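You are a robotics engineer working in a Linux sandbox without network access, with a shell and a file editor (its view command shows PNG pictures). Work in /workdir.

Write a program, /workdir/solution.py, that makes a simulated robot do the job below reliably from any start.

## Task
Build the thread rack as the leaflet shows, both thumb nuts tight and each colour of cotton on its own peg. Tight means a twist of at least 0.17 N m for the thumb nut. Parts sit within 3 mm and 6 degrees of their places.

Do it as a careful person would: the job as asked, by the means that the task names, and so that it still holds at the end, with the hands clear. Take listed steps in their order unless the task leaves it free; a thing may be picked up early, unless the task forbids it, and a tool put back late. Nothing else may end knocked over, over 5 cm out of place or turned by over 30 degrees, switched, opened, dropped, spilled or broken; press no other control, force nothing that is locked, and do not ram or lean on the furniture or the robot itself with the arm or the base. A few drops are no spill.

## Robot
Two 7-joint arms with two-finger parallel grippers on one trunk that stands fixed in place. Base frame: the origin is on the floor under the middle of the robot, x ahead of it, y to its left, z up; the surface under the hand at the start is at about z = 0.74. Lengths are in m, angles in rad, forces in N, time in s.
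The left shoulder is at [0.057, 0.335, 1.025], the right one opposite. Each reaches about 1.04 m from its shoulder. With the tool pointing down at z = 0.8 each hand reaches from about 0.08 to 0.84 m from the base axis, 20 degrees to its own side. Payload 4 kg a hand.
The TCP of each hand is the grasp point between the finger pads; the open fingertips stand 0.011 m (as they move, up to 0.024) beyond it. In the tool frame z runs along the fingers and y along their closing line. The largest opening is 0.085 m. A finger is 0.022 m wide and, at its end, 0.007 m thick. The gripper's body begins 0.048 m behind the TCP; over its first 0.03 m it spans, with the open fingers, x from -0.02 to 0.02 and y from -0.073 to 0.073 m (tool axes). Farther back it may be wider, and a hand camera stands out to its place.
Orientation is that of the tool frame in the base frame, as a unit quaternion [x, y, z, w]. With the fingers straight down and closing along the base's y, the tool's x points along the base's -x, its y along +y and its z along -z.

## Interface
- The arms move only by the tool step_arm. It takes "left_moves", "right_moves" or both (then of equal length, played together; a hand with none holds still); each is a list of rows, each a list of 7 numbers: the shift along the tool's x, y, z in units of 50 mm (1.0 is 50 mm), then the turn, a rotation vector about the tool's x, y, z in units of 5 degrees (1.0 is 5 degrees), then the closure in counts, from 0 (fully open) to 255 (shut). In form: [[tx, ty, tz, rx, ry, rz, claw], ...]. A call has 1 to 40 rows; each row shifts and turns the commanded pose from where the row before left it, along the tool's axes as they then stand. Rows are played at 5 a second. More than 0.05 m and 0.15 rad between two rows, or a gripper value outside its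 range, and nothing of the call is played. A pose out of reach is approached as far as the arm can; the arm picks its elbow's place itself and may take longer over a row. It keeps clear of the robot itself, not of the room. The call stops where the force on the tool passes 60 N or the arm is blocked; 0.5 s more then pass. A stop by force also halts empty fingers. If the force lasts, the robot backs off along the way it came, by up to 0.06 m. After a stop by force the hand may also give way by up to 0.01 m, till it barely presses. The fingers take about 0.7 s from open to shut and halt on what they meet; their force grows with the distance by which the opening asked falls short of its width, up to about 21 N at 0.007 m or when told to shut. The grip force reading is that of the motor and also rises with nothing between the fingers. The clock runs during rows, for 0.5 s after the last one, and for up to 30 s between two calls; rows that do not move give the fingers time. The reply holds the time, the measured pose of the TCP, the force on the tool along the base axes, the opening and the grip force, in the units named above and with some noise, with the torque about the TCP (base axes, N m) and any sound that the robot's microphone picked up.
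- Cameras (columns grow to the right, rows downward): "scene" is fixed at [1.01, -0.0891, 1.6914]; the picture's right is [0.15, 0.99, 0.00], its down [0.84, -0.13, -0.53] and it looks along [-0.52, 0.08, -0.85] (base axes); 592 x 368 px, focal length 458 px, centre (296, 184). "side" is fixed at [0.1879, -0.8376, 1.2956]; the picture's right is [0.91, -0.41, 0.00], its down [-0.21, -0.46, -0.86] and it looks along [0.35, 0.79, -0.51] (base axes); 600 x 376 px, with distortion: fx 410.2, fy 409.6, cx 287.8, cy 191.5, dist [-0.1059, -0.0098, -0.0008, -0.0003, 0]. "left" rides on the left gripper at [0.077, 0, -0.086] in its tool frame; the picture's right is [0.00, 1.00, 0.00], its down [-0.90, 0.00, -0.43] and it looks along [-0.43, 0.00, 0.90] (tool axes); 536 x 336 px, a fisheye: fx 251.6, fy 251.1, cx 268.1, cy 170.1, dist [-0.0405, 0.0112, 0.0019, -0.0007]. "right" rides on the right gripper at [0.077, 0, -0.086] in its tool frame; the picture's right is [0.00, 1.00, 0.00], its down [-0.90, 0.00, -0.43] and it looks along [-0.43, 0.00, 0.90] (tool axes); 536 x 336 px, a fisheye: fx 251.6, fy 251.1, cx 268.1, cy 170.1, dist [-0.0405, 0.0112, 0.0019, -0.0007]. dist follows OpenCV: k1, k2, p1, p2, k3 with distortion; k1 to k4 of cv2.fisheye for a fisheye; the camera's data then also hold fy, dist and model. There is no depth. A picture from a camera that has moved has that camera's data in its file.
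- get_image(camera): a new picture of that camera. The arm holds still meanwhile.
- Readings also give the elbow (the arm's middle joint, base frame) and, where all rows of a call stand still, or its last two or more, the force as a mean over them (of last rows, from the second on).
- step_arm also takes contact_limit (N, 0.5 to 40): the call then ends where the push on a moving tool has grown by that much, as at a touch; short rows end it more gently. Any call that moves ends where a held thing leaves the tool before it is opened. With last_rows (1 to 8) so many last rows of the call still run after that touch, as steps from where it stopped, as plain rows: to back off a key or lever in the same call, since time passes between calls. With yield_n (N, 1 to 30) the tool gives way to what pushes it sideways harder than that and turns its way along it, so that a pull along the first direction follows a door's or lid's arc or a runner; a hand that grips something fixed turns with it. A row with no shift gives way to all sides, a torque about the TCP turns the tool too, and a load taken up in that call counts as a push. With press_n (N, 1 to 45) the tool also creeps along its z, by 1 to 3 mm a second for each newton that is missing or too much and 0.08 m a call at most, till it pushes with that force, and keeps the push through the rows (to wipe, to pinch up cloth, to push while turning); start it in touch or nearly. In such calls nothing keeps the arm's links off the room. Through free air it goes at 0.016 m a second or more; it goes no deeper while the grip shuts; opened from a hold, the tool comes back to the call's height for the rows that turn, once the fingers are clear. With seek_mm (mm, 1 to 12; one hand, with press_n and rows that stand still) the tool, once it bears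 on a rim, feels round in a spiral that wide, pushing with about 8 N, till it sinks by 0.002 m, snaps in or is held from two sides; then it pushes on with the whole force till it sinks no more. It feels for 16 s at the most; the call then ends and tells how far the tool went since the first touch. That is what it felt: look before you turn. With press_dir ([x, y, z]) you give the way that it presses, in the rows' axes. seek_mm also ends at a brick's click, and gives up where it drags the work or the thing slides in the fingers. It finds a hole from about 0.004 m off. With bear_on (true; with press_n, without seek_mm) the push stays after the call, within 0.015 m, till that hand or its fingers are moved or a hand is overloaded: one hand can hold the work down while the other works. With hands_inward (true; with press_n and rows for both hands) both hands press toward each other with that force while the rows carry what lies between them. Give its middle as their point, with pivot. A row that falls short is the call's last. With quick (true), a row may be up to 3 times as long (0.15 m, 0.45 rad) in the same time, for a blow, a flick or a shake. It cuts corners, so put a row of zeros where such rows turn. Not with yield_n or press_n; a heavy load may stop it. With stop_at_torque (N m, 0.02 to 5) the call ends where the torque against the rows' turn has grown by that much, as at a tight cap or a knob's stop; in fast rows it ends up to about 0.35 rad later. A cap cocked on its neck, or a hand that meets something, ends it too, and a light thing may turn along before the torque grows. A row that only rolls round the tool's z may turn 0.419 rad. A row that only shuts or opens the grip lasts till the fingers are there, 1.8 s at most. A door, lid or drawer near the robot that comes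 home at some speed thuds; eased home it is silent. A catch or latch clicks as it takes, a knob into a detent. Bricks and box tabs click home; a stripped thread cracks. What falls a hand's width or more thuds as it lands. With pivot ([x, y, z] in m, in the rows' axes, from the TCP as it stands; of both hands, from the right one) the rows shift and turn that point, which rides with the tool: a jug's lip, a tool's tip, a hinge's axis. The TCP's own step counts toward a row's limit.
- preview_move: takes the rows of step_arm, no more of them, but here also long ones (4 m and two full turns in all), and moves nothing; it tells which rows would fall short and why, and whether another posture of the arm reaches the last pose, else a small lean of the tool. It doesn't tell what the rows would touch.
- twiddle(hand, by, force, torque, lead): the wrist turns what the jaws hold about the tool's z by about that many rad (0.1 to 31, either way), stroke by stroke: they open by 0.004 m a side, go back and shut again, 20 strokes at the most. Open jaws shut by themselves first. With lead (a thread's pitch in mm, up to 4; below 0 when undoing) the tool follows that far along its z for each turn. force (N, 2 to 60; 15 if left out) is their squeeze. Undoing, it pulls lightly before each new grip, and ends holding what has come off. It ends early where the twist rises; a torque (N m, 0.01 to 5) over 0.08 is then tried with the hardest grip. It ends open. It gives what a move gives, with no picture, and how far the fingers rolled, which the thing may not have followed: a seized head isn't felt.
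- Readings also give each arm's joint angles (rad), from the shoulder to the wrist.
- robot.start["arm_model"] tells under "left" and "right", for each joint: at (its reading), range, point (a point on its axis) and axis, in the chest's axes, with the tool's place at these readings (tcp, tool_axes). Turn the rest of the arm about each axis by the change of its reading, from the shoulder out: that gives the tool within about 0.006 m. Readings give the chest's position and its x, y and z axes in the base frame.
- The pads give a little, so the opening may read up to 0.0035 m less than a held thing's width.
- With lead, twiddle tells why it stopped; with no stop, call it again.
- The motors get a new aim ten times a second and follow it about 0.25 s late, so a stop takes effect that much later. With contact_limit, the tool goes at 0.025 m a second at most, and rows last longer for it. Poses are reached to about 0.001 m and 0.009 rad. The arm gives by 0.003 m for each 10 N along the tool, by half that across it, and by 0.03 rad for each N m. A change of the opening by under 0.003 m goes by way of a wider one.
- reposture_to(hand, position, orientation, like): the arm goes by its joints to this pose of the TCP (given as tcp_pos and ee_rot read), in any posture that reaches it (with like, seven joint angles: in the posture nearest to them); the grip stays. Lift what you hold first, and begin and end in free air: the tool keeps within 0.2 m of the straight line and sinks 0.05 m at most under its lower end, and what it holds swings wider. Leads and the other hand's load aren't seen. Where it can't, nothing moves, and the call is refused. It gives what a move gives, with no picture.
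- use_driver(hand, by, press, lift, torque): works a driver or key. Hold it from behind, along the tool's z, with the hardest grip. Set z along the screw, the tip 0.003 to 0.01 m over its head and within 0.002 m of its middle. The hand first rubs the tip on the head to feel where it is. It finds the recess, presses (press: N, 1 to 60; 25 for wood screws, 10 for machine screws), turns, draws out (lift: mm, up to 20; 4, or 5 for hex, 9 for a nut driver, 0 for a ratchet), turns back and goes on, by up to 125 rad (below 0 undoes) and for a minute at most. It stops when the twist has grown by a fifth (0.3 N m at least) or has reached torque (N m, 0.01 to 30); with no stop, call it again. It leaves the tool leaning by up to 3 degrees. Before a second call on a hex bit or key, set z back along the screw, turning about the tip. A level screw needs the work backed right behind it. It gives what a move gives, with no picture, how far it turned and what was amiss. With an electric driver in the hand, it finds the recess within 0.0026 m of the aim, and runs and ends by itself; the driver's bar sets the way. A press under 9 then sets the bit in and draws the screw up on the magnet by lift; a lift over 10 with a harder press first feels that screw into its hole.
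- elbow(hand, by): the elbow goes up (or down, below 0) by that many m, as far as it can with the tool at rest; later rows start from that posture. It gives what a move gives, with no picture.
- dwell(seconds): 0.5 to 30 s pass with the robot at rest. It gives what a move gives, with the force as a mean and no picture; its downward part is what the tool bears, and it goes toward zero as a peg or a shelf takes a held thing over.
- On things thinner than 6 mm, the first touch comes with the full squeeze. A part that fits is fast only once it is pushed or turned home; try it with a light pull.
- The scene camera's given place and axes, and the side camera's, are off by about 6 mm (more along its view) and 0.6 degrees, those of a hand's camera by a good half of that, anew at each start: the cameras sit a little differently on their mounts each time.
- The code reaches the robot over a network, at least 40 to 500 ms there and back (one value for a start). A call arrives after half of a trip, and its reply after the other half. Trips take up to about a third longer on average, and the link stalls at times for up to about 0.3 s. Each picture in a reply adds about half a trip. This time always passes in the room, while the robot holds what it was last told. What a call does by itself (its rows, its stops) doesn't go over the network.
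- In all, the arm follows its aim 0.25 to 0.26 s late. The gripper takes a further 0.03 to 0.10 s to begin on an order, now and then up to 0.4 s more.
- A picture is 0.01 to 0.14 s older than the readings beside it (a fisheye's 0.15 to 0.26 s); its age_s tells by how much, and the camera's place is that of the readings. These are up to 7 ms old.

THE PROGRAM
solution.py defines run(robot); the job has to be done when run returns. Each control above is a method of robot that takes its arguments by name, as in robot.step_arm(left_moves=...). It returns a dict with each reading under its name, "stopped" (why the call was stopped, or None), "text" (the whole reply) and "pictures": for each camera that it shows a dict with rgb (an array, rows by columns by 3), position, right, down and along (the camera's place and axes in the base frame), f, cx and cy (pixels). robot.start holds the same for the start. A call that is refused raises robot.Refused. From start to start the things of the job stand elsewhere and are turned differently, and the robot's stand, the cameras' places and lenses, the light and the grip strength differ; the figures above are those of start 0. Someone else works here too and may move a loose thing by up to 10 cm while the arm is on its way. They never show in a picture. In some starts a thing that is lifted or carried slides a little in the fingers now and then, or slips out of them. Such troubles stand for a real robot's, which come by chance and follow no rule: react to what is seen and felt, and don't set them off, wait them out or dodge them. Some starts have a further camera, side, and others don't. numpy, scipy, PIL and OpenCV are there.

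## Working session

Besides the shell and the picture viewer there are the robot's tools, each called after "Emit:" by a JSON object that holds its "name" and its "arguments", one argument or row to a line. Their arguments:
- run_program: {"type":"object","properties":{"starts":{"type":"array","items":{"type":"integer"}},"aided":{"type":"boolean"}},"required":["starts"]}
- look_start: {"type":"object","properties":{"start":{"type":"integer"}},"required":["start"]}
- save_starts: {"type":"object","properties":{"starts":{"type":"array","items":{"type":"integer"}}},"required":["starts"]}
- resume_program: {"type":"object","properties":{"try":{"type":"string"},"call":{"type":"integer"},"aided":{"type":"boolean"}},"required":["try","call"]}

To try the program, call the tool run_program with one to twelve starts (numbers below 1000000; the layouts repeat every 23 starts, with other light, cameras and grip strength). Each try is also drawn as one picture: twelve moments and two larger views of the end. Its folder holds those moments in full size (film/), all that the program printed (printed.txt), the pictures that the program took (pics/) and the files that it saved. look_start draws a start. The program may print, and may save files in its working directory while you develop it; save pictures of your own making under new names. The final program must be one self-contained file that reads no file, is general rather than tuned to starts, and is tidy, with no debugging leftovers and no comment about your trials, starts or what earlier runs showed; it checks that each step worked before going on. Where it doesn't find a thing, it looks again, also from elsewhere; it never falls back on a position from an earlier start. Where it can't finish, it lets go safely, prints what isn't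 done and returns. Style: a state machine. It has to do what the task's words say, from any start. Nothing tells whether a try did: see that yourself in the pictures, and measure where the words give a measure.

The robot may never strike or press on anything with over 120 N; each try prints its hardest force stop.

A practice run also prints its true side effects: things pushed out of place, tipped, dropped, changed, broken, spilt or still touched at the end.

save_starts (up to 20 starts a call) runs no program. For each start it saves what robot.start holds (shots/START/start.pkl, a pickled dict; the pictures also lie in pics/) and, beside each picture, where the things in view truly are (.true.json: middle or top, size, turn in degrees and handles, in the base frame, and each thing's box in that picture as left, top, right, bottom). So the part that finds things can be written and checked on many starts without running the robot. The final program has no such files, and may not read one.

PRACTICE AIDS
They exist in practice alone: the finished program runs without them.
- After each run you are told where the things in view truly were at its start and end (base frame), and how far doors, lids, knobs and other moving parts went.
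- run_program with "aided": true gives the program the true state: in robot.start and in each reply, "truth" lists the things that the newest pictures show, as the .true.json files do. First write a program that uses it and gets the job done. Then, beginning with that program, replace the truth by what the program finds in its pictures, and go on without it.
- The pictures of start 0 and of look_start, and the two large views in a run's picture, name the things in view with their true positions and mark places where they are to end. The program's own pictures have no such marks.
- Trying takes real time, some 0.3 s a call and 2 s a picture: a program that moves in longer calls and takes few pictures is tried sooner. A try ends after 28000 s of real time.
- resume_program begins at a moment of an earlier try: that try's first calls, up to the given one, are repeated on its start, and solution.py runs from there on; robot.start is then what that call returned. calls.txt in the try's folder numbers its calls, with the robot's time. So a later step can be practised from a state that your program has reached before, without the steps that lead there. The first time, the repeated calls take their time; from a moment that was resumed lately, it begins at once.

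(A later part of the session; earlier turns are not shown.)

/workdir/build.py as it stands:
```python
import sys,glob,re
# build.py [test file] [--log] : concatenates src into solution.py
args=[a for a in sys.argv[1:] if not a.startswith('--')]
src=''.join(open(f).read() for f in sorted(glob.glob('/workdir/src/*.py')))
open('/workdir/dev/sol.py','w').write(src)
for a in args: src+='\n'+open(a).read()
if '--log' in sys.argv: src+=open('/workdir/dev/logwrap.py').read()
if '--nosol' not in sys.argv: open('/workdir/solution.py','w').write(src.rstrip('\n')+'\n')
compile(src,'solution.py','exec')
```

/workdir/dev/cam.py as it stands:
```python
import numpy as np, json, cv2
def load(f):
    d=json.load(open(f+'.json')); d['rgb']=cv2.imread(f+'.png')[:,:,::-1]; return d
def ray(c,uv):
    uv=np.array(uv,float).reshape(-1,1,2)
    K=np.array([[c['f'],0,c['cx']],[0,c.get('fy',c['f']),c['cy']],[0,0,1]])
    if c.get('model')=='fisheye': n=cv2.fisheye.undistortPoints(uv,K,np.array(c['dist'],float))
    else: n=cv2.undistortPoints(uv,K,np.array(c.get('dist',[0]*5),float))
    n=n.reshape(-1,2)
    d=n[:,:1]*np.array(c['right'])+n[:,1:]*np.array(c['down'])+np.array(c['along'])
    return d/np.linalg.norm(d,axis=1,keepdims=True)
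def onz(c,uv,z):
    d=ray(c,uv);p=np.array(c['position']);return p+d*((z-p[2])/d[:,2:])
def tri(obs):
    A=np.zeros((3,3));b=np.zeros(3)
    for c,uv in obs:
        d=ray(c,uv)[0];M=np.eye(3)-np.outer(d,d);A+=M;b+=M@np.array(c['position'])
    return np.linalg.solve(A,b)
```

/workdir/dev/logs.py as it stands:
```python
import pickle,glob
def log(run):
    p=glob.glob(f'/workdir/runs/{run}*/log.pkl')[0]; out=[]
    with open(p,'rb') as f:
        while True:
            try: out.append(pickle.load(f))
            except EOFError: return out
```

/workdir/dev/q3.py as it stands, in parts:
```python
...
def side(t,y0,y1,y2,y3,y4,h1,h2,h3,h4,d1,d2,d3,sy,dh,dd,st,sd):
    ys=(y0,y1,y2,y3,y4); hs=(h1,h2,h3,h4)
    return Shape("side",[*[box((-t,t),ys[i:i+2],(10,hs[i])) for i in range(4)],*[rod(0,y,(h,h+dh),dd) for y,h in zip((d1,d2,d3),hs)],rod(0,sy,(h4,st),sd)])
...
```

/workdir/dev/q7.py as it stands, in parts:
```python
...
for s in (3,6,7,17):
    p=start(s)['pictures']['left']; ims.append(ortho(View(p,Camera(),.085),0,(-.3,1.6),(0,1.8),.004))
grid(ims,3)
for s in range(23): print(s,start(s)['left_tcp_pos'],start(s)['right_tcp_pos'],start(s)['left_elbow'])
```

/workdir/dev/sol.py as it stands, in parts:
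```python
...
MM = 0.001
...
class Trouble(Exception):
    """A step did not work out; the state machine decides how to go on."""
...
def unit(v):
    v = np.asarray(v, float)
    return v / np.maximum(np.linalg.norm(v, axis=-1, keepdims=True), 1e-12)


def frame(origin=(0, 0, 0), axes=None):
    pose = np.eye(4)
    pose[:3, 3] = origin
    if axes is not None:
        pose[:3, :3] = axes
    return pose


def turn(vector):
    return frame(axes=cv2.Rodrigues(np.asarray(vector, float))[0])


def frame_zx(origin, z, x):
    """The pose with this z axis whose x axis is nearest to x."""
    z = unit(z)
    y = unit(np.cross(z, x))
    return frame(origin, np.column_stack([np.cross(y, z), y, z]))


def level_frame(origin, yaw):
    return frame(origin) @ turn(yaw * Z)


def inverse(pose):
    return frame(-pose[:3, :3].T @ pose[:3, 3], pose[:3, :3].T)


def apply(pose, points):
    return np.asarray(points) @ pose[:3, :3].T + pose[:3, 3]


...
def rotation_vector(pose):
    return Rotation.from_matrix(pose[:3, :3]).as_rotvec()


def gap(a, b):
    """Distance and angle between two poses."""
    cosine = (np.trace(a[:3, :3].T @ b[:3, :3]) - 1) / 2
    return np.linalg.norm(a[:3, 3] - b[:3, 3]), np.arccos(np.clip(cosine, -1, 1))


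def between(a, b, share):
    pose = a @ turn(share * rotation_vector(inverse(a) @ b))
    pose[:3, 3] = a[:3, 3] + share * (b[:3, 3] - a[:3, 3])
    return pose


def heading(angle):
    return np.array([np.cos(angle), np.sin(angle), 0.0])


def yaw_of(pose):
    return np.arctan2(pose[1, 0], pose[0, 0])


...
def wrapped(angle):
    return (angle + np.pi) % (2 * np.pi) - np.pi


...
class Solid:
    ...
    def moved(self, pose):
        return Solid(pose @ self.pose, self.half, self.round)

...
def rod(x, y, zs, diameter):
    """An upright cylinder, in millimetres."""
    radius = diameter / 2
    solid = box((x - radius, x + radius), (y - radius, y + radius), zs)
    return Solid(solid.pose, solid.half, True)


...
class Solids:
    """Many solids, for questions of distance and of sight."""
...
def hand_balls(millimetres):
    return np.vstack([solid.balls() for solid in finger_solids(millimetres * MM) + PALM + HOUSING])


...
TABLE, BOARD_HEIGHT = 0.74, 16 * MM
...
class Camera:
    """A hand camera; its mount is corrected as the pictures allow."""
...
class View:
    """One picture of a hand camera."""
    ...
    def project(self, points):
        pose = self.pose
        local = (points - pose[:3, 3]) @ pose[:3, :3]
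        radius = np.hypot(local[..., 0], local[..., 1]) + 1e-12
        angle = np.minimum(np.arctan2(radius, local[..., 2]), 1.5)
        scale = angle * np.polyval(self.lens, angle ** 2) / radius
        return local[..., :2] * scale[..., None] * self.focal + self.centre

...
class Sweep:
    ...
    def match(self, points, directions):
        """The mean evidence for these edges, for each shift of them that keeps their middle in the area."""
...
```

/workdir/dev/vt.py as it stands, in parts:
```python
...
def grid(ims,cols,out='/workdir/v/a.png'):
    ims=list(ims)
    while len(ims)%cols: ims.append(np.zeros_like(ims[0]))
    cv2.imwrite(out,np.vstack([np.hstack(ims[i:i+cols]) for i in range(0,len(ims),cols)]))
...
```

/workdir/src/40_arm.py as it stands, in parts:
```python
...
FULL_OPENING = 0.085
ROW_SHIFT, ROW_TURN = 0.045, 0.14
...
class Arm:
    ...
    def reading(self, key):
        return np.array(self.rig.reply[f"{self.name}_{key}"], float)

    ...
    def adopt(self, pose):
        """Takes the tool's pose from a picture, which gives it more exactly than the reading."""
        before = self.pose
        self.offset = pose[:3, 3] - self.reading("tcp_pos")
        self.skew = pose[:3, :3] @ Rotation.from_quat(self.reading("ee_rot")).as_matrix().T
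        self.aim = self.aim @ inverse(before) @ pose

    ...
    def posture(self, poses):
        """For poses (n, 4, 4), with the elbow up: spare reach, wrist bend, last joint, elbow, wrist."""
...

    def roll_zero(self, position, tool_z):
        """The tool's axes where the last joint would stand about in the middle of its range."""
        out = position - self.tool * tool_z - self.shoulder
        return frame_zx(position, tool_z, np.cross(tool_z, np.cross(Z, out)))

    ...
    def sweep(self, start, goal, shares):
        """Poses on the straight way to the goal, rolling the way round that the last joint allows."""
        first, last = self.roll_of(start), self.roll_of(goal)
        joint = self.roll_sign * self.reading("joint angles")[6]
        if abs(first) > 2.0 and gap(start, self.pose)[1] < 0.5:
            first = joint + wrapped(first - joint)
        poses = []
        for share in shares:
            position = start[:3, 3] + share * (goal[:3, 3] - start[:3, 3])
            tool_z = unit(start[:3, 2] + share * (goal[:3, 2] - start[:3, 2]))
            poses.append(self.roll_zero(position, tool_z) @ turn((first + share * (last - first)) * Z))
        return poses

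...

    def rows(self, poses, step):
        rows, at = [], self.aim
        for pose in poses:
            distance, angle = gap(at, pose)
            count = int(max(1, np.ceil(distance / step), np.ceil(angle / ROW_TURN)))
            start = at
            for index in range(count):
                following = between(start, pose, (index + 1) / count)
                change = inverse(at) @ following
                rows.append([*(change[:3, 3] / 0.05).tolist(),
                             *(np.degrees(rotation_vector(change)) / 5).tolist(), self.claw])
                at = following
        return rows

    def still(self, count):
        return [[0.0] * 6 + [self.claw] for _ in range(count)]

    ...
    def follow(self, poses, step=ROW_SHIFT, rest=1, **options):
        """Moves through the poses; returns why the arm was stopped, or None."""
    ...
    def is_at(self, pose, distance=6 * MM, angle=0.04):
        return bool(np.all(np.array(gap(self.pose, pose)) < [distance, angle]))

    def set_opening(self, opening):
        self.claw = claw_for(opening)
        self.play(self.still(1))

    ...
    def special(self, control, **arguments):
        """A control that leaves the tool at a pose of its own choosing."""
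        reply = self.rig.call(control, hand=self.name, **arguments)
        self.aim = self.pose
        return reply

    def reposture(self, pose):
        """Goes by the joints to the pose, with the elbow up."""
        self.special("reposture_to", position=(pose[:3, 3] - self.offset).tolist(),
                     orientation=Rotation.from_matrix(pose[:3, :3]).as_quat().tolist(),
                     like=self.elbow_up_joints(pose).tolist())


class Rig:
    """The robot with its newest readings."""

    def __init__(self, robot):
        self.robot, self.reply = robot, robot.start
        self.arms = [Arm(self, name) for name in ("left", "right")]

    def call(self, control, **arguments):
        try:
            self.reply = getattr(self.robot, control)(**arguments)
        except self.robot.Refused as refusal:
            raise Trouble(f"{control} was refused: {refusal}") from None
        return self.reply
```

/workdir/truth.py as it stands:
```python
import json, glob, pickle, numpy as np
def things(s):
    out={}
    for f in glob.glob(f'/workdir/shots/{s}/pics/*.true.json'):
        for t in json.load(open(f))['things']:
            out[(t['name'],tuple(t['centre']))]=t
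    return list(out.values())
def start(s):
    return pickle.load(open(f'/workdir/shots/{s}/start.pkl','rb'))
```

```bash
cd /workdir && python3 - <<'EOF'
import re
s=open('src/40_arm.py').read()
old=s[s.index("    def roll_zero(self"):s.index("    # moves\n")]
new='''    def strain(self, poses):
        """What the poses cost the arm; infinite where it cannot take them."""
        spare, bend, roll, _, _ = self.posture(poses)
        cost = (2 * np.exp(-np.maximum(spare, 0) / 0.02) + np.exp((bend - 2.0) / 0.12) + 0.7 * np.exp(-bend / 0.2)
                + np.exp((np.abs(roll) - 2.7) / 0.3))
        return np.where((spare > 1.5 * MM) & (bend < 1.99) & (np.abs(roll) < 2.8), cost, np.inf)

    def polar(self, pose):
        """The wrist's bearing, distance and height from the shoulder, the tool's z as seen that way, and its roll."""
        out = pose[:3, 3] - self.tool * pose[:3, 2] - self.shoulder
        bearing = np.arctan2(out[1], out[0])
        seen = turn(-bearing * Z) @ pose
        roll = yaw_of(inverse(frame_zx(0 * Z, seen[:3, 2], np.cross(seen[:3, 2], Y))) @ seen)
        return np.array([bearing, np.hypot(out[0], out[1]), out[2], *seen[:3, 2], roll])

    def from_polar(self, polar):
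        bearing, distance, height, *tool_z, roll = polar
        seen = frame_zx([distance, 0, height] + self.tool * unit(tool_z), tool_z, np.cross(tool_z, Y))
        return level_frame(self.shoulder, bearing) @ seen @ turn(roll * Z)

    def sweep(self, start, goal, spacing=0.025):
        """Poses on the way round the shoulder to the goal, rolling the way that the last joint allows."""
        first, last = self.polar(start), self.polar(goal)
        for polar, pose in ((first, start), (last, goal)):
            roll = self.posture(pose[None])[2][0]
            polar[6] = roll + wrapped(polar[6] - roll) if abs(polar[6]) > 1.8 and abs(roll) > 1.8 else polar[6]
        if abs(first[6]) > 2.0 and gap(start, self.pose)[1] < 0.5:
            joint = self.roll_sign * self.reading("joint angles")[6]
            first[6] = joint + wrapped(first[6] - joint)
        change = np.abs(last - first)
        length = max(gap(start, goal)[0], 0.17 * (change[6] + change[0]), 0.2 * np.linalg.norm(change[3:6]))
        return np.array([self.from_polar(first + share * (last - first))
                         for share in np.linspace(0, 1, 2 + int(length / spacing))])

    def raised(self, poses, lift):
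        """The poses lifted, and moved in or out where that would take them out of reach."""
        out = poses[:, :3, 3] - self.tool * poses[:, :3, 2] - self.shoulder
        length, distance = np.linalg.norm(out, axis=1), np.hypot(out[:, 0], out[:, 1])
        least, most = (np.sqrt(np.maximum(limit ** 2 - (out[:, 2] + lift) ** 2, 0.01))
                       for limit in (np.minimum(length, 0.3), np.maximum(length, self.upper + self.fore - 0.015)))
        poses = poses.copy()
        poses[:, :2, 3] += out[:, :2] * (np.clip(distance, least, most) / distance - 1)[:, None]
        poses[:, 2, 3] += lift
        return poses

'''
s=s.replace(old,new)
old=s[s.index("    def rows(self"):s.index("    def still(self")]
new='''    def rows(self, poses, step):
        """Rows that pass along the poses at an even pace; step is a row's length, for all poses or for each."""
        poses = [self.aim, *poses]
        legs = np.array([gap(a, b) for a, b in zip(poses, poses[1:])])
        clock = np.r_[0, np.cumsum(np.maximum(legs[:, 0] / step, legs[:, 1] / ROW_TURN) + 1e-6)]
        rows, at = [], self.aim
        for place in np.interp(np.linspace(0, clock[-1], 2 + int(clock[-1]))[1:], clock, np.arange(len(poses))):
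            leg = min(int(place), len(legs) - 1)
            following = between(poses[leg], poses[leg + 1], place - leg)
            change = inverse(at) @ following
            rows.append([*(change[:3, 3] / 0.05).tolist(),
                         *(np.degrees(rotation_vector(change)) / 5).tolist(), self.claw])
            at = following
        return rows

'''
s=s.replace(old,new)
s=s[:s.index("\n\nclass Rig:")]
open('src/40_arm.py','w').write(s)
EOF
cat > src/50_motion.py <<'EOF'


# ---------------------------------------------------------------- moving among things

LIFTS = np.arange(14) * 0.025
ROOM = 0.04


def orientations(tilts, bearings, rolls):
    """Tool orientations that lean from straight down by the tilts."""
    return np.array([turn(tilt * heading(2 * np.pi * bearing / bearings)) @ turn(np.pi * Y)
                     @ turn(2 * np.pi * roll / rolls * Z)
                     for tilt in tilts for bearing in range(bearings if tilt else 1) for roll in range(rolls)])


GAZES = orientations((0, 0.3, 0.6, 0.9, 1.2), 12, 12)


def cheapest_levels(toll):
    """For each station the level of the cheapest way that climbs at the first and comes down at the last."""
    total, choices = np.cumsum(toll[0]), []
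    for station in toll[1:]:
        options = np.array([np.r_[np.inf, total[:-1]] + 0.4, total, np.r_[total[1:], np.inf] + 0.4])
        choices.append(options.argmin(axis=0) - 1)
        total = options.min(axis=0) + station
    levels = [np.argmin(total + np.cumsum(toll[-1]) - toll[-1])]
    for choice in choices[::-1]:
        levels.append(levels[-1] + choice[levels[-1]])
    return levels[::-1]


class Hand(Arm):
    """An arm with its camera and its load, which keeps clear of what has been found."""

    def __init__(self, rig, name):
        super().__init__(rig, name)
        self.camera = Camera()
        self.load, self.hold = None, None

    @property
    def other(self):
        return next(hand for hand in self.rig.hands if hand is not self)

    def look(self):
        picture = self.rig.picture(self.name)
        solids = [solid.moved(self.hold) for solid in self.load.shape.solids] if self.load else []
        view = View(picture, self.camera, self.opening, solids)
        self.adopt(view.tool)
        return view

    def obstacles(self, *without):
        columns = [rod(*hand.shoulder[:2] / MM, (600, 1100), 130) for hand in self.rig.hands]
        return Solids([solid for thing in self.rig.things if thing is not self.load and thing not in without
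                       for solid in thing.solids] + columns)

    def body(self, opening, hold=None, shape=None):
        """Balls, in the tool's axes, for the hand and what it holds."""
        balls = hand_balls(int(round(np.clip(opening, 0, FULL_OPENING) / MM)))
        if hold is None:
            return balls
        return np.vstack([balls, np.c_[apply(hold, shape.balls[:, :3]), shape.balls[:, 3]]])

    def own_body(self):
        if self.load:
            return self.body(self.opening, self.hold, self.load.shape)
        return self.body(max(self.opening, (1 - self.claw / 255) * FULL_OPENING))

    def clearance(self, poses, body, obstacles):
        """For each pose the least gap to an obstacle, and the height of the lowest point over the table."""
        _, _, _, elbow, wrist = self.posture(poses)
        forearm = wrist[:, None] + np.linspace(0, 1, 5)[:, None] * (elbow - wrist)[:, None]
        centres = np.concatenate([body[:, :3] @ poses[:, :3, :3].transpose(0, 2, 1) + poses[:, None, :3, 3], forearm], 1)
        radii = np.broadcast_to(np.r_[body[:, 3], [0.06] * 5], centres.shape[:2])
        gaps = obstacles.distance(np.c_[centres.reshape(-1, 3), radii.ravel()], ROOM).reshape(radii.shape)
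        return gaps.min(axis=1), (centres[..., 2] - radii).min(axis=1) - TABLE

    def route(self, goal):
        """The lowest roomy way to the goal, and the clearance along it."""
        sweep = self.sweep(self.aim, goal)
        poses = np.stack([self.raised(sweep, lift) for lift in LIFTS], axis=1)
        gaps, height = self.clearance(poses.reshape(-1, 4, 4), self.own_body(), self.obstacles())
        gaps = np.minimum(gaps, height)
        toll = (1 + 40 * (1 - gaps / ROOM) ** 4 + 1000 * (gaps < 0) + 4 * np.clip(1 - height / 0.08, 0, 1)
                + 100 * np.isinf(self.strain(poses.reshape(-1, 4, 4)))).reshape(poses.shape[:2])
        levels = cheapest_levels(toll)
        cells = ([(0, level) for level in range(levels[0])] + list(enumerate(levels))
                 + [(len(sweep) - 1, level) for level in range(levels[-1])[::-1]])
        stations, levels = np.array(cells).T
        gaps = gaps.reshape(toll.shape)[stations, levels]
        if gaps.min() < min(gaps[0], gaps[-1], 0) - 2 * MM:
            raise Trouble(f"there is no free way for the {self.name} hand")
        return poses[stations, levels], gaps

    def go(self, goal, rest=1):
        """Goes over and round things to a pose in free air."""
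        for _ in range(2):
            poses, gaps = self.route(goal)
            steps = np.clip(1.2 * ndimage.minimum_filter1d(gaps, 3), 0.012, ROW_SHIFT)
            stopped = self.follow(poses[1:], steps[1:], rest)
            if stopped:
                raise Trouble(f"the {self.name} hand was stopped on its way: {stopped}")
            if self.is_at(goal):
                return
            self.straighten()
        raise Trouble(f"the {self.name} hand did not reach its goal")

    def straighten(self):
        """Brings the elbow back up where it has drifted aside."""
        if self.posture(self.pose[None])[3][0, 2] - self.reading("elbow")[2] > 0.015:
            self.special("elbow", by=0.2)

    def stance(self, bearing, distance, height, pitch=0.0):
        """A pose by the tool's bearing and distance from the shoulder, with the camera on the far side."""
        out = heading(bearing)
        position = self.shoulder * [1, 1, 0] + distance * out + height * Z
        return frame_zx(position, np.sin(pitch) * out - np.cos(pitch) * Z, out + Z)

    def park(self):
        goal = self.stance(1.35 * np.sign(self.shoulder[1]), 0.36, 1.1)
        if not self.is_at(goal, 0.02, 0.1):
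            self.go(goal)

    def effort(self, poses):
        """About how many seconds it takes to get to each pose."""
        roll = np.abs(self.posture(poses)[2] - self.posture(self.aim[None])[2])
        lean = np.linalg.norm(poses[:, :3, 2] - self.aim[:3, 2], axis=1)
        return np.maximum(np.linalg.norm(poses[:, :3, 3] - self.aim[:3, 3], axis=1) / 0.2, np.hypot(roll, lean) / 0.7)

    def viewpoints(self, point, distance, steepest=0.0, flattest=0.9):
        """Poses that aim the camera at the point from this distance, and what they cost the arm."""
        cameras = GAZES @ self.camera.mount
        poses = GAZES.copy()
        poses[:, :3, 3] = point - distance * cameras[:, :3, 2] - cameras[:, :3, 3]
        slant = np.arccos(-cameras[:, 2, 2])
        cost = self.strain(poses)
        usable = (slant >= steepest) & (slant <= flattest) & (cost < 1.5)
        return poses[usable], cost[usable]

    def first_free(self, poses, cost, margin=0.025):
        """The cheapest of the poses at which the hand has room, or None."""
        order, body, obstacles = np.argsort(cost), self.own_body(), self.obstacles()
        for first in range(0, len(order), 40):
            batch = poses[order[first:first + 40]]
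            gaps, height = self.clearance(batch, body, obstacles)
            free = np.flatnonzero((gaps >= margin) & (height > 0.06))
            if len(free):
                return batch[free[0]]
        return None


class Rig:
    """The robot with its newest readings, and the things that have been found."""

    def __init__(self, robot):
        self.robot, self.reply, self.things = robot, robot.start, []
        self.hands = [Hand(self, name) for name in ("left", "right")]

    def call(self, control, **arguments):
        try:
            self.reply = getattr(self.robot, control)(**arguments)
        except self.robot.Refused as refusal:
            raise Trouble(f"{control} was refused: {refusal}") from None
        return self.reply

    def picture(self, camera):
        return self.robot.get_image(camera=camera)["pictures"][camera]

    def all(self, *shapes):
        return [thing for thing in self.things if thing.shape in shapes]
EOF
cat > dev/common_t.py <<'EOF'

np.set_printoptions(precision=4,suppress=True,linewidth=200)
def say(a,tag):
    r=a.rig.reply
    print(tag,'t',r['time_s'],'p',a.pose[:3,3],'F',a.force,'T',a.reading('torque'),'op',a.opening,'gf',r[a.name+'_grip_force'],'|',[l[:400 if "stopped in row" not in l else 70] for l in r["text"].split("\n") if not re.match(r"(left|right|time|chest)[_ ]",l)])
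EOF
cat > dev/t5.py <<'EOF'
def run(robot):
    rig=Rig(robot)
    for h in rig.hands:
        h.follow(h.raised(h.aim[None],1.15-h.aim[2,3]))
    for h in rig.hands:
        s=np.sign(h.shoulder[1])
        h.reposture(h.stance(1.35*s,0.36,1.15)); print(h.name,rig.reply['time_s'],h.reading('joint angles'))
    for h in rig.hands:
        s=np.sign(h.shoulder[1])
        for b,d in ((0.6,0.36),(0.3,0.6),(-0.3,0.62),(-0.7,0.45),(0.0,0.36)):
            h.go(h.stance(b*s,d,1.16,0.5)); h.look(); print(h.name,rig.reply['time_s'],h.reading('joint angles'))
        h.park()
EOF
python3 build.py dev/common_t.py dev/t5.py --log && cat > dev/fake.py <<'EOF'
from vt import *
import pickle,copy
class Fake:
    """Kinematic stand-in: plays rows exactly."""
    class Refused(Exception): pass
    def __init__(s,n):
        s.start=pickle.load(open(f'/workdir/shots/{n}/start.pkl','rb')); s.r={k:v for k,v in s.start.items() if k not in('pictures',)}
        s.P={h:frame(s.r[h+'_tcp_pos'],Rotation.from_quat(s.r[h+'_ee_rot']).as_matrix()) for h in('left','right')}; s.rig=None; s.path=[]
    def put(s,h):
        s.r=dict(s.r); P=s.P[h]; s.r[h+'_tcp_pos']=P[:3,3].copy(); s.r[h+'_ee_rot']=Rotation.from_matrix(P[:3,:3]).as_quat()
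        a=[x for x in s.rig.hands if x.name==h][0]; _,b,r,e,_=a.posture(P[None]); s.r[h+'_elbow']=e[0]; s.r[h+'_joint angles']=[0,0,0,0,0,b[0],a.roll_sign*r[0]]
        return s.r
    def step_arm(s,**kw):
        for h in ('left','right'):
            for row in kw.get(h+'_moves',[]):
                assert np.linalg.norm(row[:3])<=1 and np.linalg.norm(row[3:6])*np.radians(5)<=0.42,row
                s.P[h]=s.P[h]@frame(np.array(row[:3])*.05)@turn(np.radians(5)*np.array(row[3:6])); s.r['time_s']+=0.2; s.path.append((h,s.P[h]))
                s.r[h+'_opening']=min(.085,.086*(1-row[6]/255))
            if h+'_moves' in kw: s.put(h)
        s.r['time_s']+=0.8; return s.r
    def reposture_to(s,hand,position,orientation,like):
        s.P[hand]=frame(position,Rotation.from_quat(orientation).as_matrix()); return s.put(hand)
    def elbow(s,hand,by): return s.put(hand)
def fake_rig(n):
    f=Fake(n); f.rig=Rig(f); return f.rig
EOF
cd dev && python3 -c "
from fake import *
rig=fake_rig(0)
for h in rig.hands:
    s=np.sign(h.shoulder[1]); h.reposture(h.stance(1.35*s,0.36,1.15))
    for b,d in ((0.6,0.36),(0.3,0.6),(-0.3,0.62),(-0.7,0.45),(0.0,0.36)):
        t=time.time(); g=h.stance(b*s,d,1.16,0.5); h.go(g); print(g[:3,3],h.strain(g[None]),h.posture(g[None])[:3],rig.reply['time_s'],time.time()-t)
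    h.park(); print(h.posture(h.pose[None])[:3])
"
```

```text
[0.3572 0.5333 1.16  ] [0.0041] (array([0.1884]), array([1.066]), array([0.])) 2.4 0.029977798461914062
[0.6333 0.5073 1.16  ] [0.0069] (array([0.1276]), array([1.0988]), array([0.])) 4.800000000000001 0.027600526809692383
[0.6524 0.1468 1.16  ] [0.0105] (array([0.1125]), array([1.123]), array([0.])) 7.600000000000002 0.03269505500793457
[0.4043 0.0401 1.16  ] [0.0046] (array([0.229]), array([1.026]), array([0.])) 9.999999999999998 0.025815486907958984
[0.4201 0.33   1.16  ] [0.0041] (array([0.1884]), array([1.066]), array([0.])) 12.399999999999993 0.027321815490722656
(array([0.2085]), array([1.4635]), array([-0.]))
[ 0.3572 -0.5333  1.16  ] [0.0041] (array([0.1884]), array([1.0662]), array([0.])) 17.999999999999982 0.02551579475402832
[ 0.6333 -0.5073  1.16  ] [0.0069] (array([0.1276]), array([1.0988]), array([0.])) 20.399999999999977 0.02712416648864746
[ 0.6524 -0.1468  1.16  ] [0.0105] (array([0.1126]), array([1.1229]), array([0.])) 23.19999999999997 0.03226733207702637
[ 0.4043 -0.0401  1.16  ] [0.0046] (array([0.2291]), array([1.0262]), array([-0.])) 25.599999999999966 0.024034500122070312
[ 0.4201 -0.33    1.16  ] [0.0041] (array([0.1884]), array([1.0662]), array([0.])) 27.99999999999996 0.02142930030822754
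(array([0.2086]), array([1.4636]), array([0.]))
```

Emit:
{"name": "run_program", "arguments": {
  "starts": [3,9,16],
  "aided": true
}}

```text
start 3: the program ran to its end; ended at 50 s after 26 calls; force stops 0; side effects: none; picture: runs/012_start3/film.png
truly, at the start (base frame, m): rack base middle [0.348, -0.452, 0.753], turned -171.0 degrees; red cotton reel middle [0.545, -0.442, 0.76], turned 93.0 degrees; orange cotton reel middle [0.229, -0.27, 0.76], turned 155.0 degrees; yellow cotton reel middle [0.53, -0.261, 0.776], turned 118.0 degrees; pink cotton reel middle [0.336, -0.124, 0.776], turned 21.0 degrees; green cotton reel middle [0.223, -0.121, 0.76], turned 144.0 degrees; teal cotton reel middle [0.579, -0.129, 0.76], turned 92.0 degrees; blue cotton reel middle [0.28, -0.134, 0.776], turned -178.0 degrees; purple cotton reel middle [0.404, -0.121, 0.776], turned -122.0 degrees; white cotton reel middle [0.576, -0.085, 0.76], turned 53.0 degrees; grey cotton reel middle [0.286, -0.301, 0.776], turned 159.0 degrees; brown cotton reel middle [0.357, -0.291, 0.776], turned -144.0 degrees; black cotton reel middle [0.211, -0.208, 0.76], turned -15.0 degrees; dark tie bar middle [0.45, -0.195, 0.761], turned -90.0 degrees; stepped side middle [0.44, -0.751, 0.836], turned -179.0 degrees; stepped side middle [0.497, -0.75, 0.836], turned -179.0 degrees
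truly, at the end (base frame, m): rack base middle [0.348, -0.452, 0.753], turned -171.0 degrees; red cotton reel middle [0.545, -0.442, 0.76], turned 93.0 degrees; orange cotton reel middle [0.229, -0.27, 0.76], turned 155.0 degrees; yellow cotton reel middle [0.53, -0.261, 0.776], turned 118.0 degrees; pink cotton reel middle [0.336, -0.124, 0.776], turned 21.0 degrees; green cotton reel middle [0.223, -0.121, 0.76], turned 144.0 degrees; teal cotton reel middle [0.579, -0.129, 0.76], turned 92.0 degrees; blue cotton reel middle [0.28, -0.134, 0.776], turned -178.0 degrees; purple cotton reel middle [0.404, -0.121, 0.776], turned -122.0 degrees; white cotton reel middle [0.576, -0.085, 0.76], turned 53.0 degrees; grey cotton reel middle [0.286, -0.301, 0.776], turned 159.0 degrees; brown cotton reel middle [0.357, -0.291, 0.776], turned -144.0 degrees; black cotton reel middle [0.211, -0.208, 0.76], turned -15.0 degrees; dark tie bar middle [0.45, -0.195, 0.761], turned -90.0 degrees; stepped side middle [0.44, -0.751, 0.836], turned -179.0 degrees; stepped side middle [0.497, -0.75, 0.836], turned -179.0 degrees
left 10.0 [-1.264  0.108  0.106  1.41  -0.014  1.628  0.023]
right 17.8 [-1.244  0.108  0.129  1.41  -0.016  1.625  0.017]
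left 20.0 [-0.979 -0.248 -0.262  1.813 -0.122  1.068  0.133]
left 23.1 [-0.618  0.386 -0.508  1.178  0.267  1.129 -0.168]
left 26.6 [-0.061  0.461 -0.642  1.11   0.38   1.164 -0.227]
left 29.1 [-0.188 -0.005 -0.866  1.628 -0.009  1.019  0.021]
left 31.5 [-0.522 -0.264 -0.351  1.827 -0.194  1.066  0.213]
right 36.9 [-0.967 -0.253 -0.255  1.819 -0.127  1.075  0.141]
right 39.2 [-0.616  0.372 -0.506  1.201  0.26   1.117 -0.164]
right 42.1 [-0.063  0.452 -0.646  1.122  0.375  1.159 -0.227]
right 44.5 [-0.185 -0.012 -0.859  1.625 -0.023  1.025  0.031]
right 46.8 [-0.515 -0.269 -0.342  1.82  -0.192  1.082  0.208]

start 9: the program ran to its end; ended at 54 s after 26 calls; force stops 0; side effects: none; picture: runs/012_start9/film.png
truly, at the start (base frame, m): rack base middle [0.659, 0.061, 0.753], turned -48.0 degrees; red cotton reel middle [0.751, 0.164, 0.76], turned 23.0 degrees; orange cotton reel middle [0.503, 0.211, 0.776], turned 131.0 degrees; yellow cotton reel middle [0.534, 0.431, 0.753], turned -37.0 degrees; pink cotton reel middle [0.421, 0.239, 0.776], turned 121.0 degrees; green cotton reel middle [0.441, 0.137, 0.776], turned -180.0 degrees; teal cotton reel middle [0.603, 0.329, 0.76], turned -9.0 degrees; blue cotton reel middle [0.317, 0.146, 0.76], turned -106.0 degrees; purple cotton reel middle [0.373, 0.208, 0.776], turned 158.0 degrees; white cotton reel middle [0.248, 0.193, 0.76], turned -122.0 degrees; grey cotton reel middle [0.47, 0.489, 0.753], turned -37.0 degrees; brown cotton reel middle [0.46, -0.012, 0.76], turned 108.0 degrees; black cotton reel middle [0.685, 0.233, 0.76], turned 162.0 degrees; dark tie bar middle [0.491, 0.286, 0.761], turned -45.0 degrees; stepped side middle [0.934, -0.134, 0.836], turned -145.0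 degrees; stepped side middle [0.981, -0.101, 0.836], turned -145.0 degrees
truly, at the end (base frame, m): rack base middle [0.659, 0.061, 0.753], turned -48.0 degrees; red cotton reel middle [0.751, 0.164, 0.76], turned 23.0 degrees; orange cotton reel middle [0.503, 0.211, 0.776], turned 131.0 degrees; yellow cotton reel middle [0.534, 0.431, 0.753], turned -37.0 degrees; pink cotton reel middle [0.421, 0.239, 0.776], turned 121.0 degrees; green cotton reel middle [0.441, 0.137, 0.776], turned -180.0 degrees; teal cotton reel middle [0.603, 0.329, 0.76], turned -9.0 degrees; blue cotton reel middle [0.317, 0.146, 0.76], turned -106.0 degrees; purple cotton reel middle [0.373, 0.208, 0.776], turned 158.0 degrees; white cotton reel middle [0.248, 0.193, 0.76], turned -122.0 degrees; grey cotton reel middle [0.47, 0.489, 0.753], turned -37.0 degrees; brown cotton reel middle [0.46, -0.012, 0.76], turned 108.0 degrees; black cotton reel middle [0.685, 0.233, 0.76], turned 162.0 degrees; dark tie bar middle [0.491, 0.286, 0.761], turned -45.0 degrees; stepped side middle [0.934, -0.134, 0.836], turned -145.0 degrees; stepped side middle [0.981, -0.101, 0.836], turned -145.0 degrees
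left 12.4 [-1.292  0.105  0.073  1.415 -0.009  1.62   0.016]
right 20.4 [-1.297  0.11   0.068  1.408 -0.01   1.627  0.016]
left 22.7 [-0.984 -0.26  -0.264  1.808 -0.131  1.089  0.141]
left 25.4 [-0.618  0.382 -0.501  1.185  0.251  1.122 -0.155]
left 28.3 [-0.049  0.457 -0.637  1.107  0.379  1.173 -0.234]
left 31.0 [-0.187 -0.019 -0.853  1.634 -0.03   1.023  0.04 ]
left 33.6 [-0.518 -0.267 -0.358  1.819 -0.183  1.075  0.194]
right 39.4 [-0.984 -0.265 -0.26   1.826 -0.134  1.073  0.152]
right 42.1 [-0.618  0.38  -0.518  1.187  0.271  1.124 -0.175]
right 45.1 [-0.065  0.459 -0.654  1.101  0.387  1.182 -0.227]
right 47.6 [-0.204 -0.021 -0.867  1.634 -0.038  1.021  0.047]
right 50.3 [-0.538 -0.265 -0.354  1.819 -0.199  1.079  0.222]

start 16: the program ran to its end; ended at 53 s after 26 calls; force stops 0; side effects: none; picture: runs/012_start16/film.png
truly, at the start (base frame, m): rack base middle [0.708, 0.117, 0.753], turned -41.0 degrees; red cotton reel middle [0.368, 0.355, 0.76], turned 80.0 degrees; orange cotton reel middle [0.444, 0.093, 0.76], turned 154.0 degrees; yellow cotton reel middle [0.545, 0.03, 0.76], turned -52.0 degrees; pink cotton reel middle [0.529, 0.291, 0.776], turned 121.0 degrees; green cotton reel middle [0.524, 0.177, 0.776], turned -166.0 degrees; teal cotton reel middle [0.398, 0.204, 0.776], turned 138.0 degrees; blue cotton reel middle [0.339, 0.188, 0.76], turned -60.0 degrees; purple cotton reel middle [0.559, -0.023, 0.76], turned 149.0 degrees; white cotton reel middle [0.412, 0.411, 0.76], turned -179.0 degrees; grey cotton reel middle [0.298, 0.298, 0.76], turned -19.0 degrees; brown cotton reel middle [0.499, 0.058, 0.76], turned -141.0 degrees; black cotton reel middle [0.402, 0.291, 0.776], turned 32.0 degrees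; dark tie bar middle [0.57, 0.447, 0.758], turned 9.0 degrees; stepped side middle [0.973, -0.081, 0.836], turned -141.0 degrees; stepped side middle [1.018, -0.045, 0.836], turned -141.0 degrees
truly, at the end (base frame, m): rack base middle [0.708, 0.117, 0.753], turned -41.0 degrees; red cotton reel middle [0.368, 0.355, 0.76], turned 80.0 degrees; orange cotton reel middle [0.444, 0.093, 0.76], turned 154.0 degrees; yellow cotton reel middle [0.545, 0.03, 0.76], turned -52.0 degrees; pink cotton reel middle [0.529, 0.291, 0.776], turned 121.0 degrees; green cotton reel middle [0.524, 0.177, 0.776], turned -166.0 degrees; teal cotton reel middle [0.398, 0.204, 0.776], turned 138.0 degrees; blue cotton reel middle [0.339, 0.188, 0.76], turned -60.0 degrees; purple cotton reel middle [0.559, -0.023, 0.76], turned 149.0 degrees; white cotton reel middle [0.412, 0.411, 0.76], turned -179.0 degrees; grey cotton reel middle [0.298, 0.298, 0.76], turned -19.0 degrees; brown cotton reel middle [0.499, 0.058, 0.76], turned -141.0 degrees; black cotton reel middle [0.402, 0.291, 0.776], turned 32.0 degrees; dark tie bar middle [0.57, 0.447, 0.758], turned 9.0 degrees; stepped side middle [0.973, -0.081, 0.836], turned -141.0 degrees; stepped side middle [1.018, -0.045, 0.836], turned -141.0 degrees
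left 11.1 [-1.288  0.108  0.075  1.412 -0.007  1.623  0.012]
right 19.2 [-1.29   0.11   0.073  1.408 -0.005  1.627  0.014]
left 21.5 [-0.988 -0.25  -0.26   1.813 -0.138  1.073  0.157]
left 24.2 [-0.609  0.379 -0.501  1.197  0.26   1.114 -0.171]
left 27.3 [-0.058  0.461 -0.637  1.1    0.374  1.173 -0.22 ]
left 29.9 [-0.182 -0.017 -0.848  1.623 -0.03   1.03   0.038]
left 32.5 [-0.515 -0.26  -0.346  1.813 -0.187  1.087  0.201]
right 38.3 [-0.986 -0.251 -0.264  1.815 -0.133  1.075  0.147]
right 41.0 [-0.616  0.379 -0.51   1.194  0.267  1.115 -0.175]
right 44.1 [-0.065  0.454 -0.651  1.11   0.382  1.175 -0.23 ]
right 46.7 [-0.213 -0.014 -0.871  1.621 -0.037  1.028  0.049]
right 49.2 [-0.538 -0.267 -0.36   1.819 -0.199  1.077  0.216]
```

```bash
cd /workdir
cat >> dev/logs.py <<'EOF'
def views_of(run,cams=None):
    import sol
    cams=cams or {'left':sol.Camera(),'right':sol.Camera()}; V=[]; last=None
    for name,kw,r,dt in log(run):
        if name=='get_image':
            h=kw['camera']
            if h in cams: V.append(sol.View(r['pictures'][h],cams[h],last[h+'_opening'])); V[-1].hand=h; V[-1].truth=r.get('truth')
        elif 'time_s' in r: last=r
    return cams,V
EOF
cd dev && python3 -c "
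from vt import *
from logs import *
ims=[]
for s in (3,16):
    c,V=views_of(f'012_start{s}')
    ims+=[cv2.resize(np.clip(v.rgb[...,::-1]*1.2,0,255).astype(np.uint8),None,fx=.7,fy=.7,interpolation=cv2.INTER_AREA) for v in V]
grid(ims,5)
"
```

```text
(no output)
```

View /workdir/v/a.png

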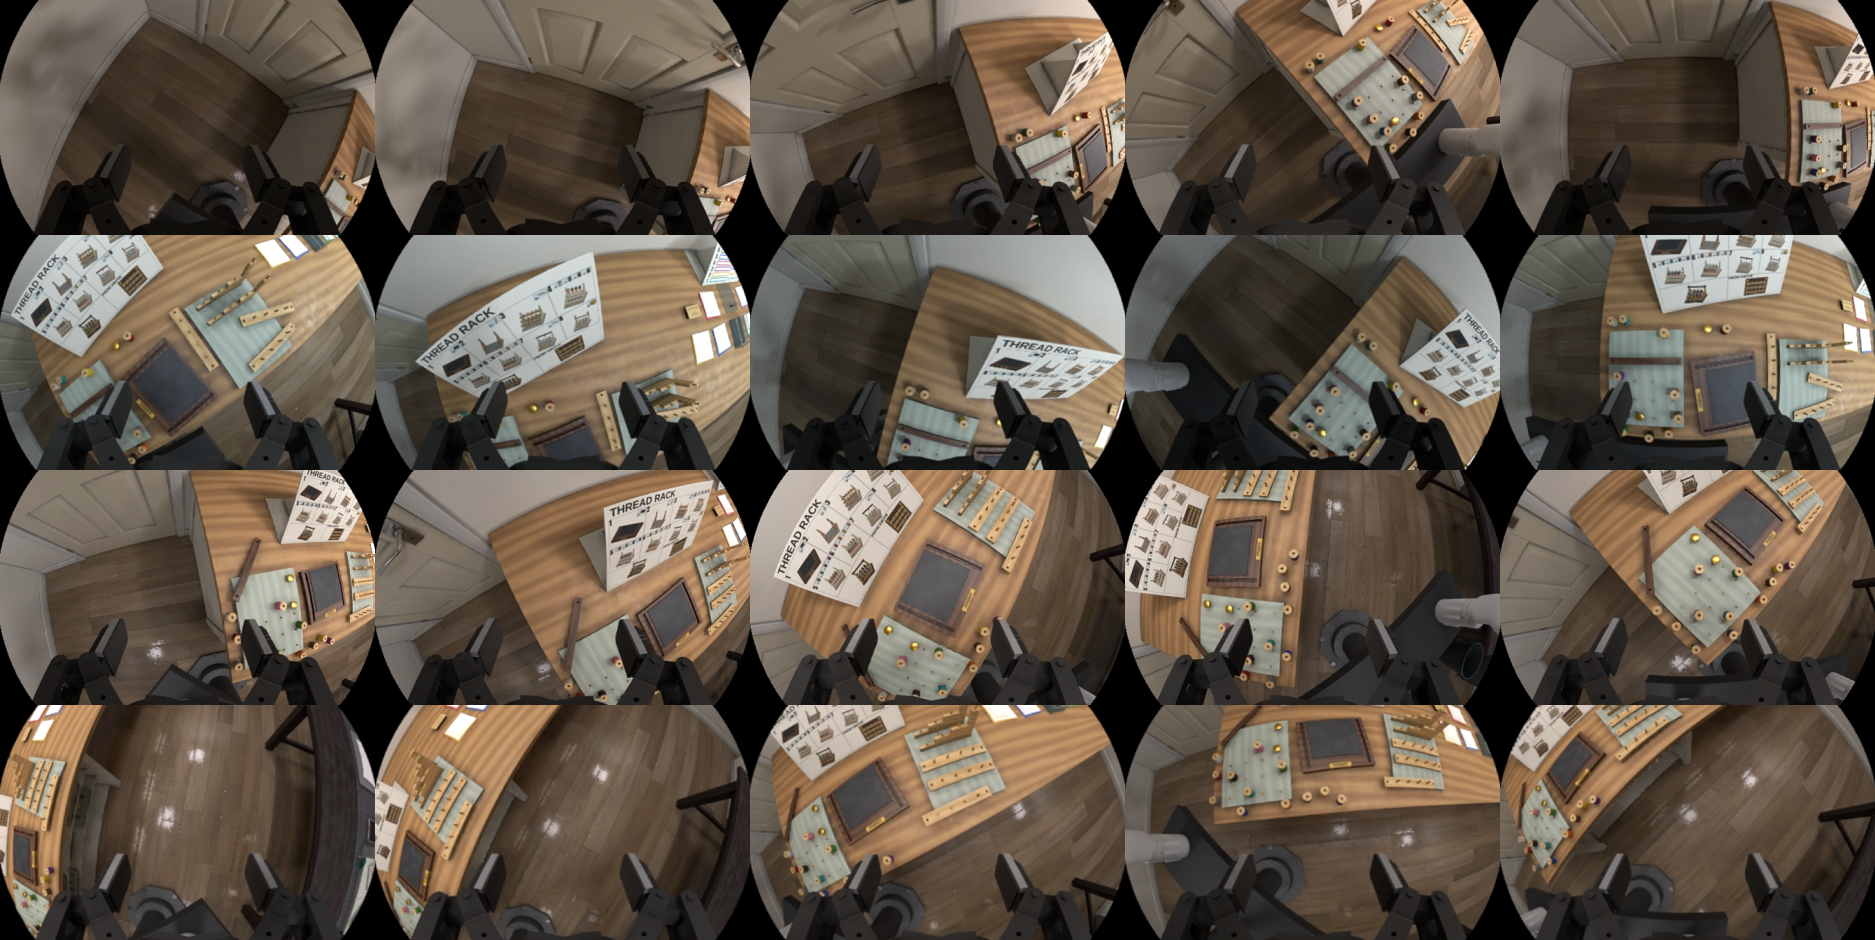

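```bash
cd /workdir/dev && python3 -c "
from vt import *
from logs import *
c,V=views_of('012_start3')
ims=[]
for k in (5,6,7,9,2,8):
    im=cv2.resize(V[k].rgb[...,::-1],None,fx=1.2,fy=1.2,interpolation=cv2.INTER_CUBIC).copy(); ims.append(im)
grid(ims,3)
# white blobs -> plane fit
from scipy.optimize import minimize
"
```

```text
(no output)
```

View /workdir/v/a.png

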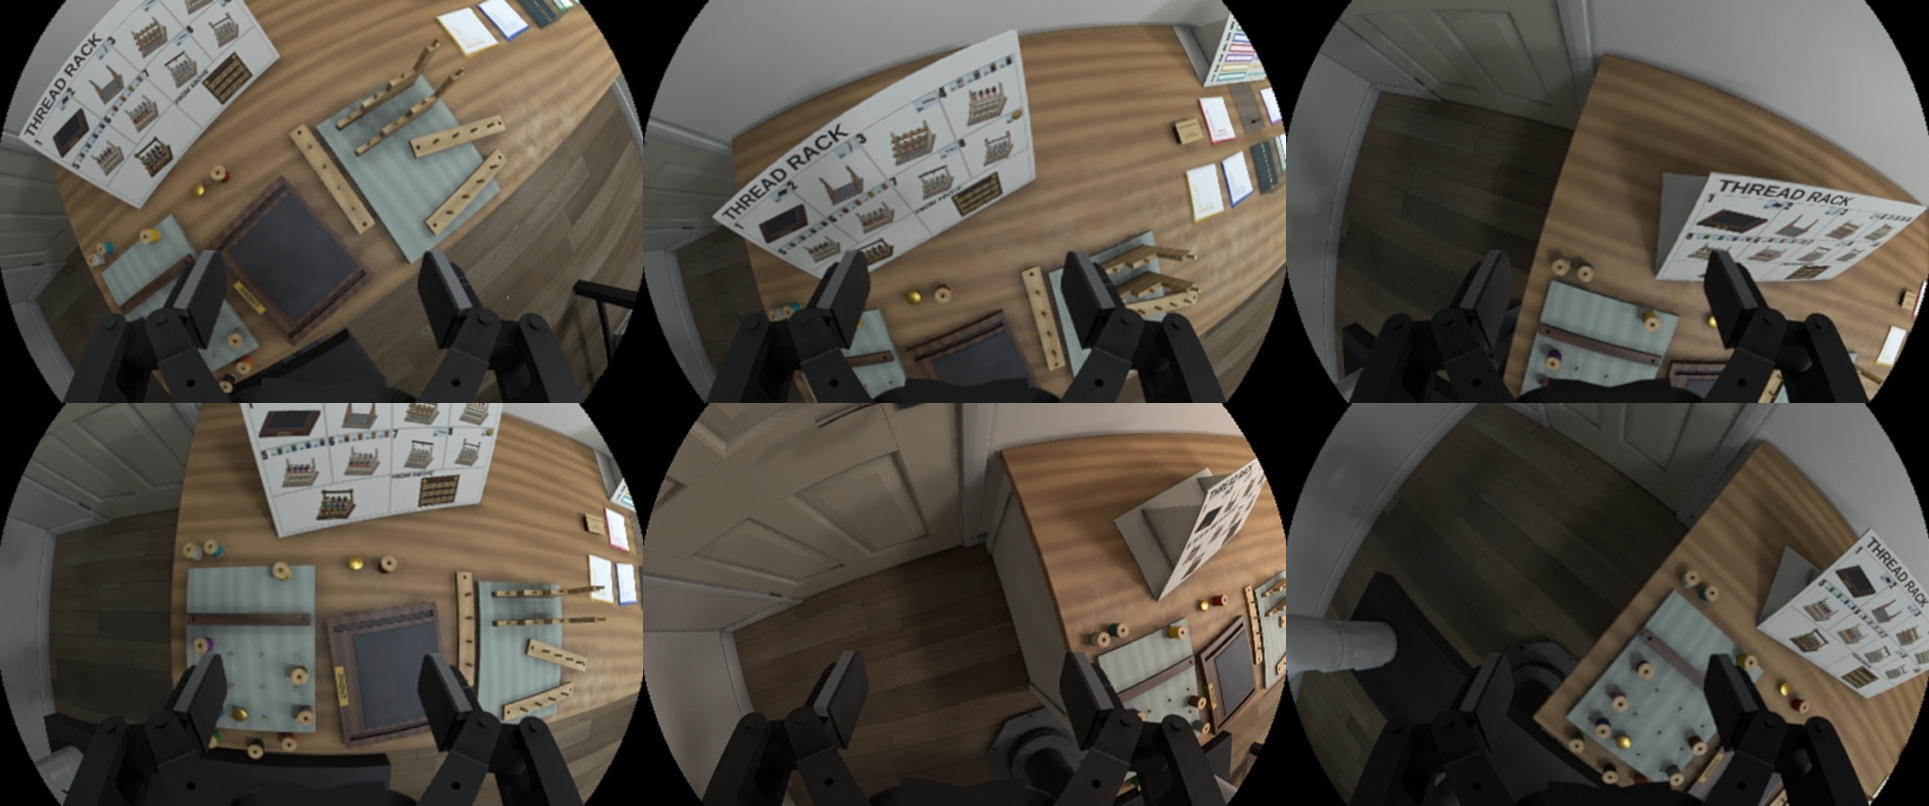

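```bash
cd /workdir/dev && python3 -c "
from vt import *
from logs import *
c,V=views_of('012_start3')
obs={'BL':[(5,138,208),(7,369,278),(9,279,133),(8,472,223)],'BR':[(5,280,56),(6,392,177),(9,481,99),(8,580,295)],'TL':[(6,70,216),(7,426,172),(8,583,126)]}
P={}
for k,o in obs.items():
    r=least_squares(lambda p:np.concatenate([V[i].project(p)-np.array([u,v])/1.2 for i,u,v in o]),[.7,-.3,.8]); P[k]=r.x; print(k,r.x,np.abs(r.fun).max())
print(np.linalg.norm(P['BL']-P['BR']),np.linalg.norm(P['TL']-P['BL']),np.degrees(np.arcsin(unit(P['TL']-P['BL'])[2])))
print(V[6].project(P['TL']+P['BR']-P['BL'])*1.2)
"
```

```text
BL [ 0.6036 -0.2492  0.7451] 0.5204781182392253
BR [ 0.6949 -0.661   0.742 ] 1.475056598089168
TL [ 0.7481 -0.218   0.9999] 0.9377695722779436
0.4217600459390309 0.294612201161849 59.875168479268744
[374.0452  30.3203]
```

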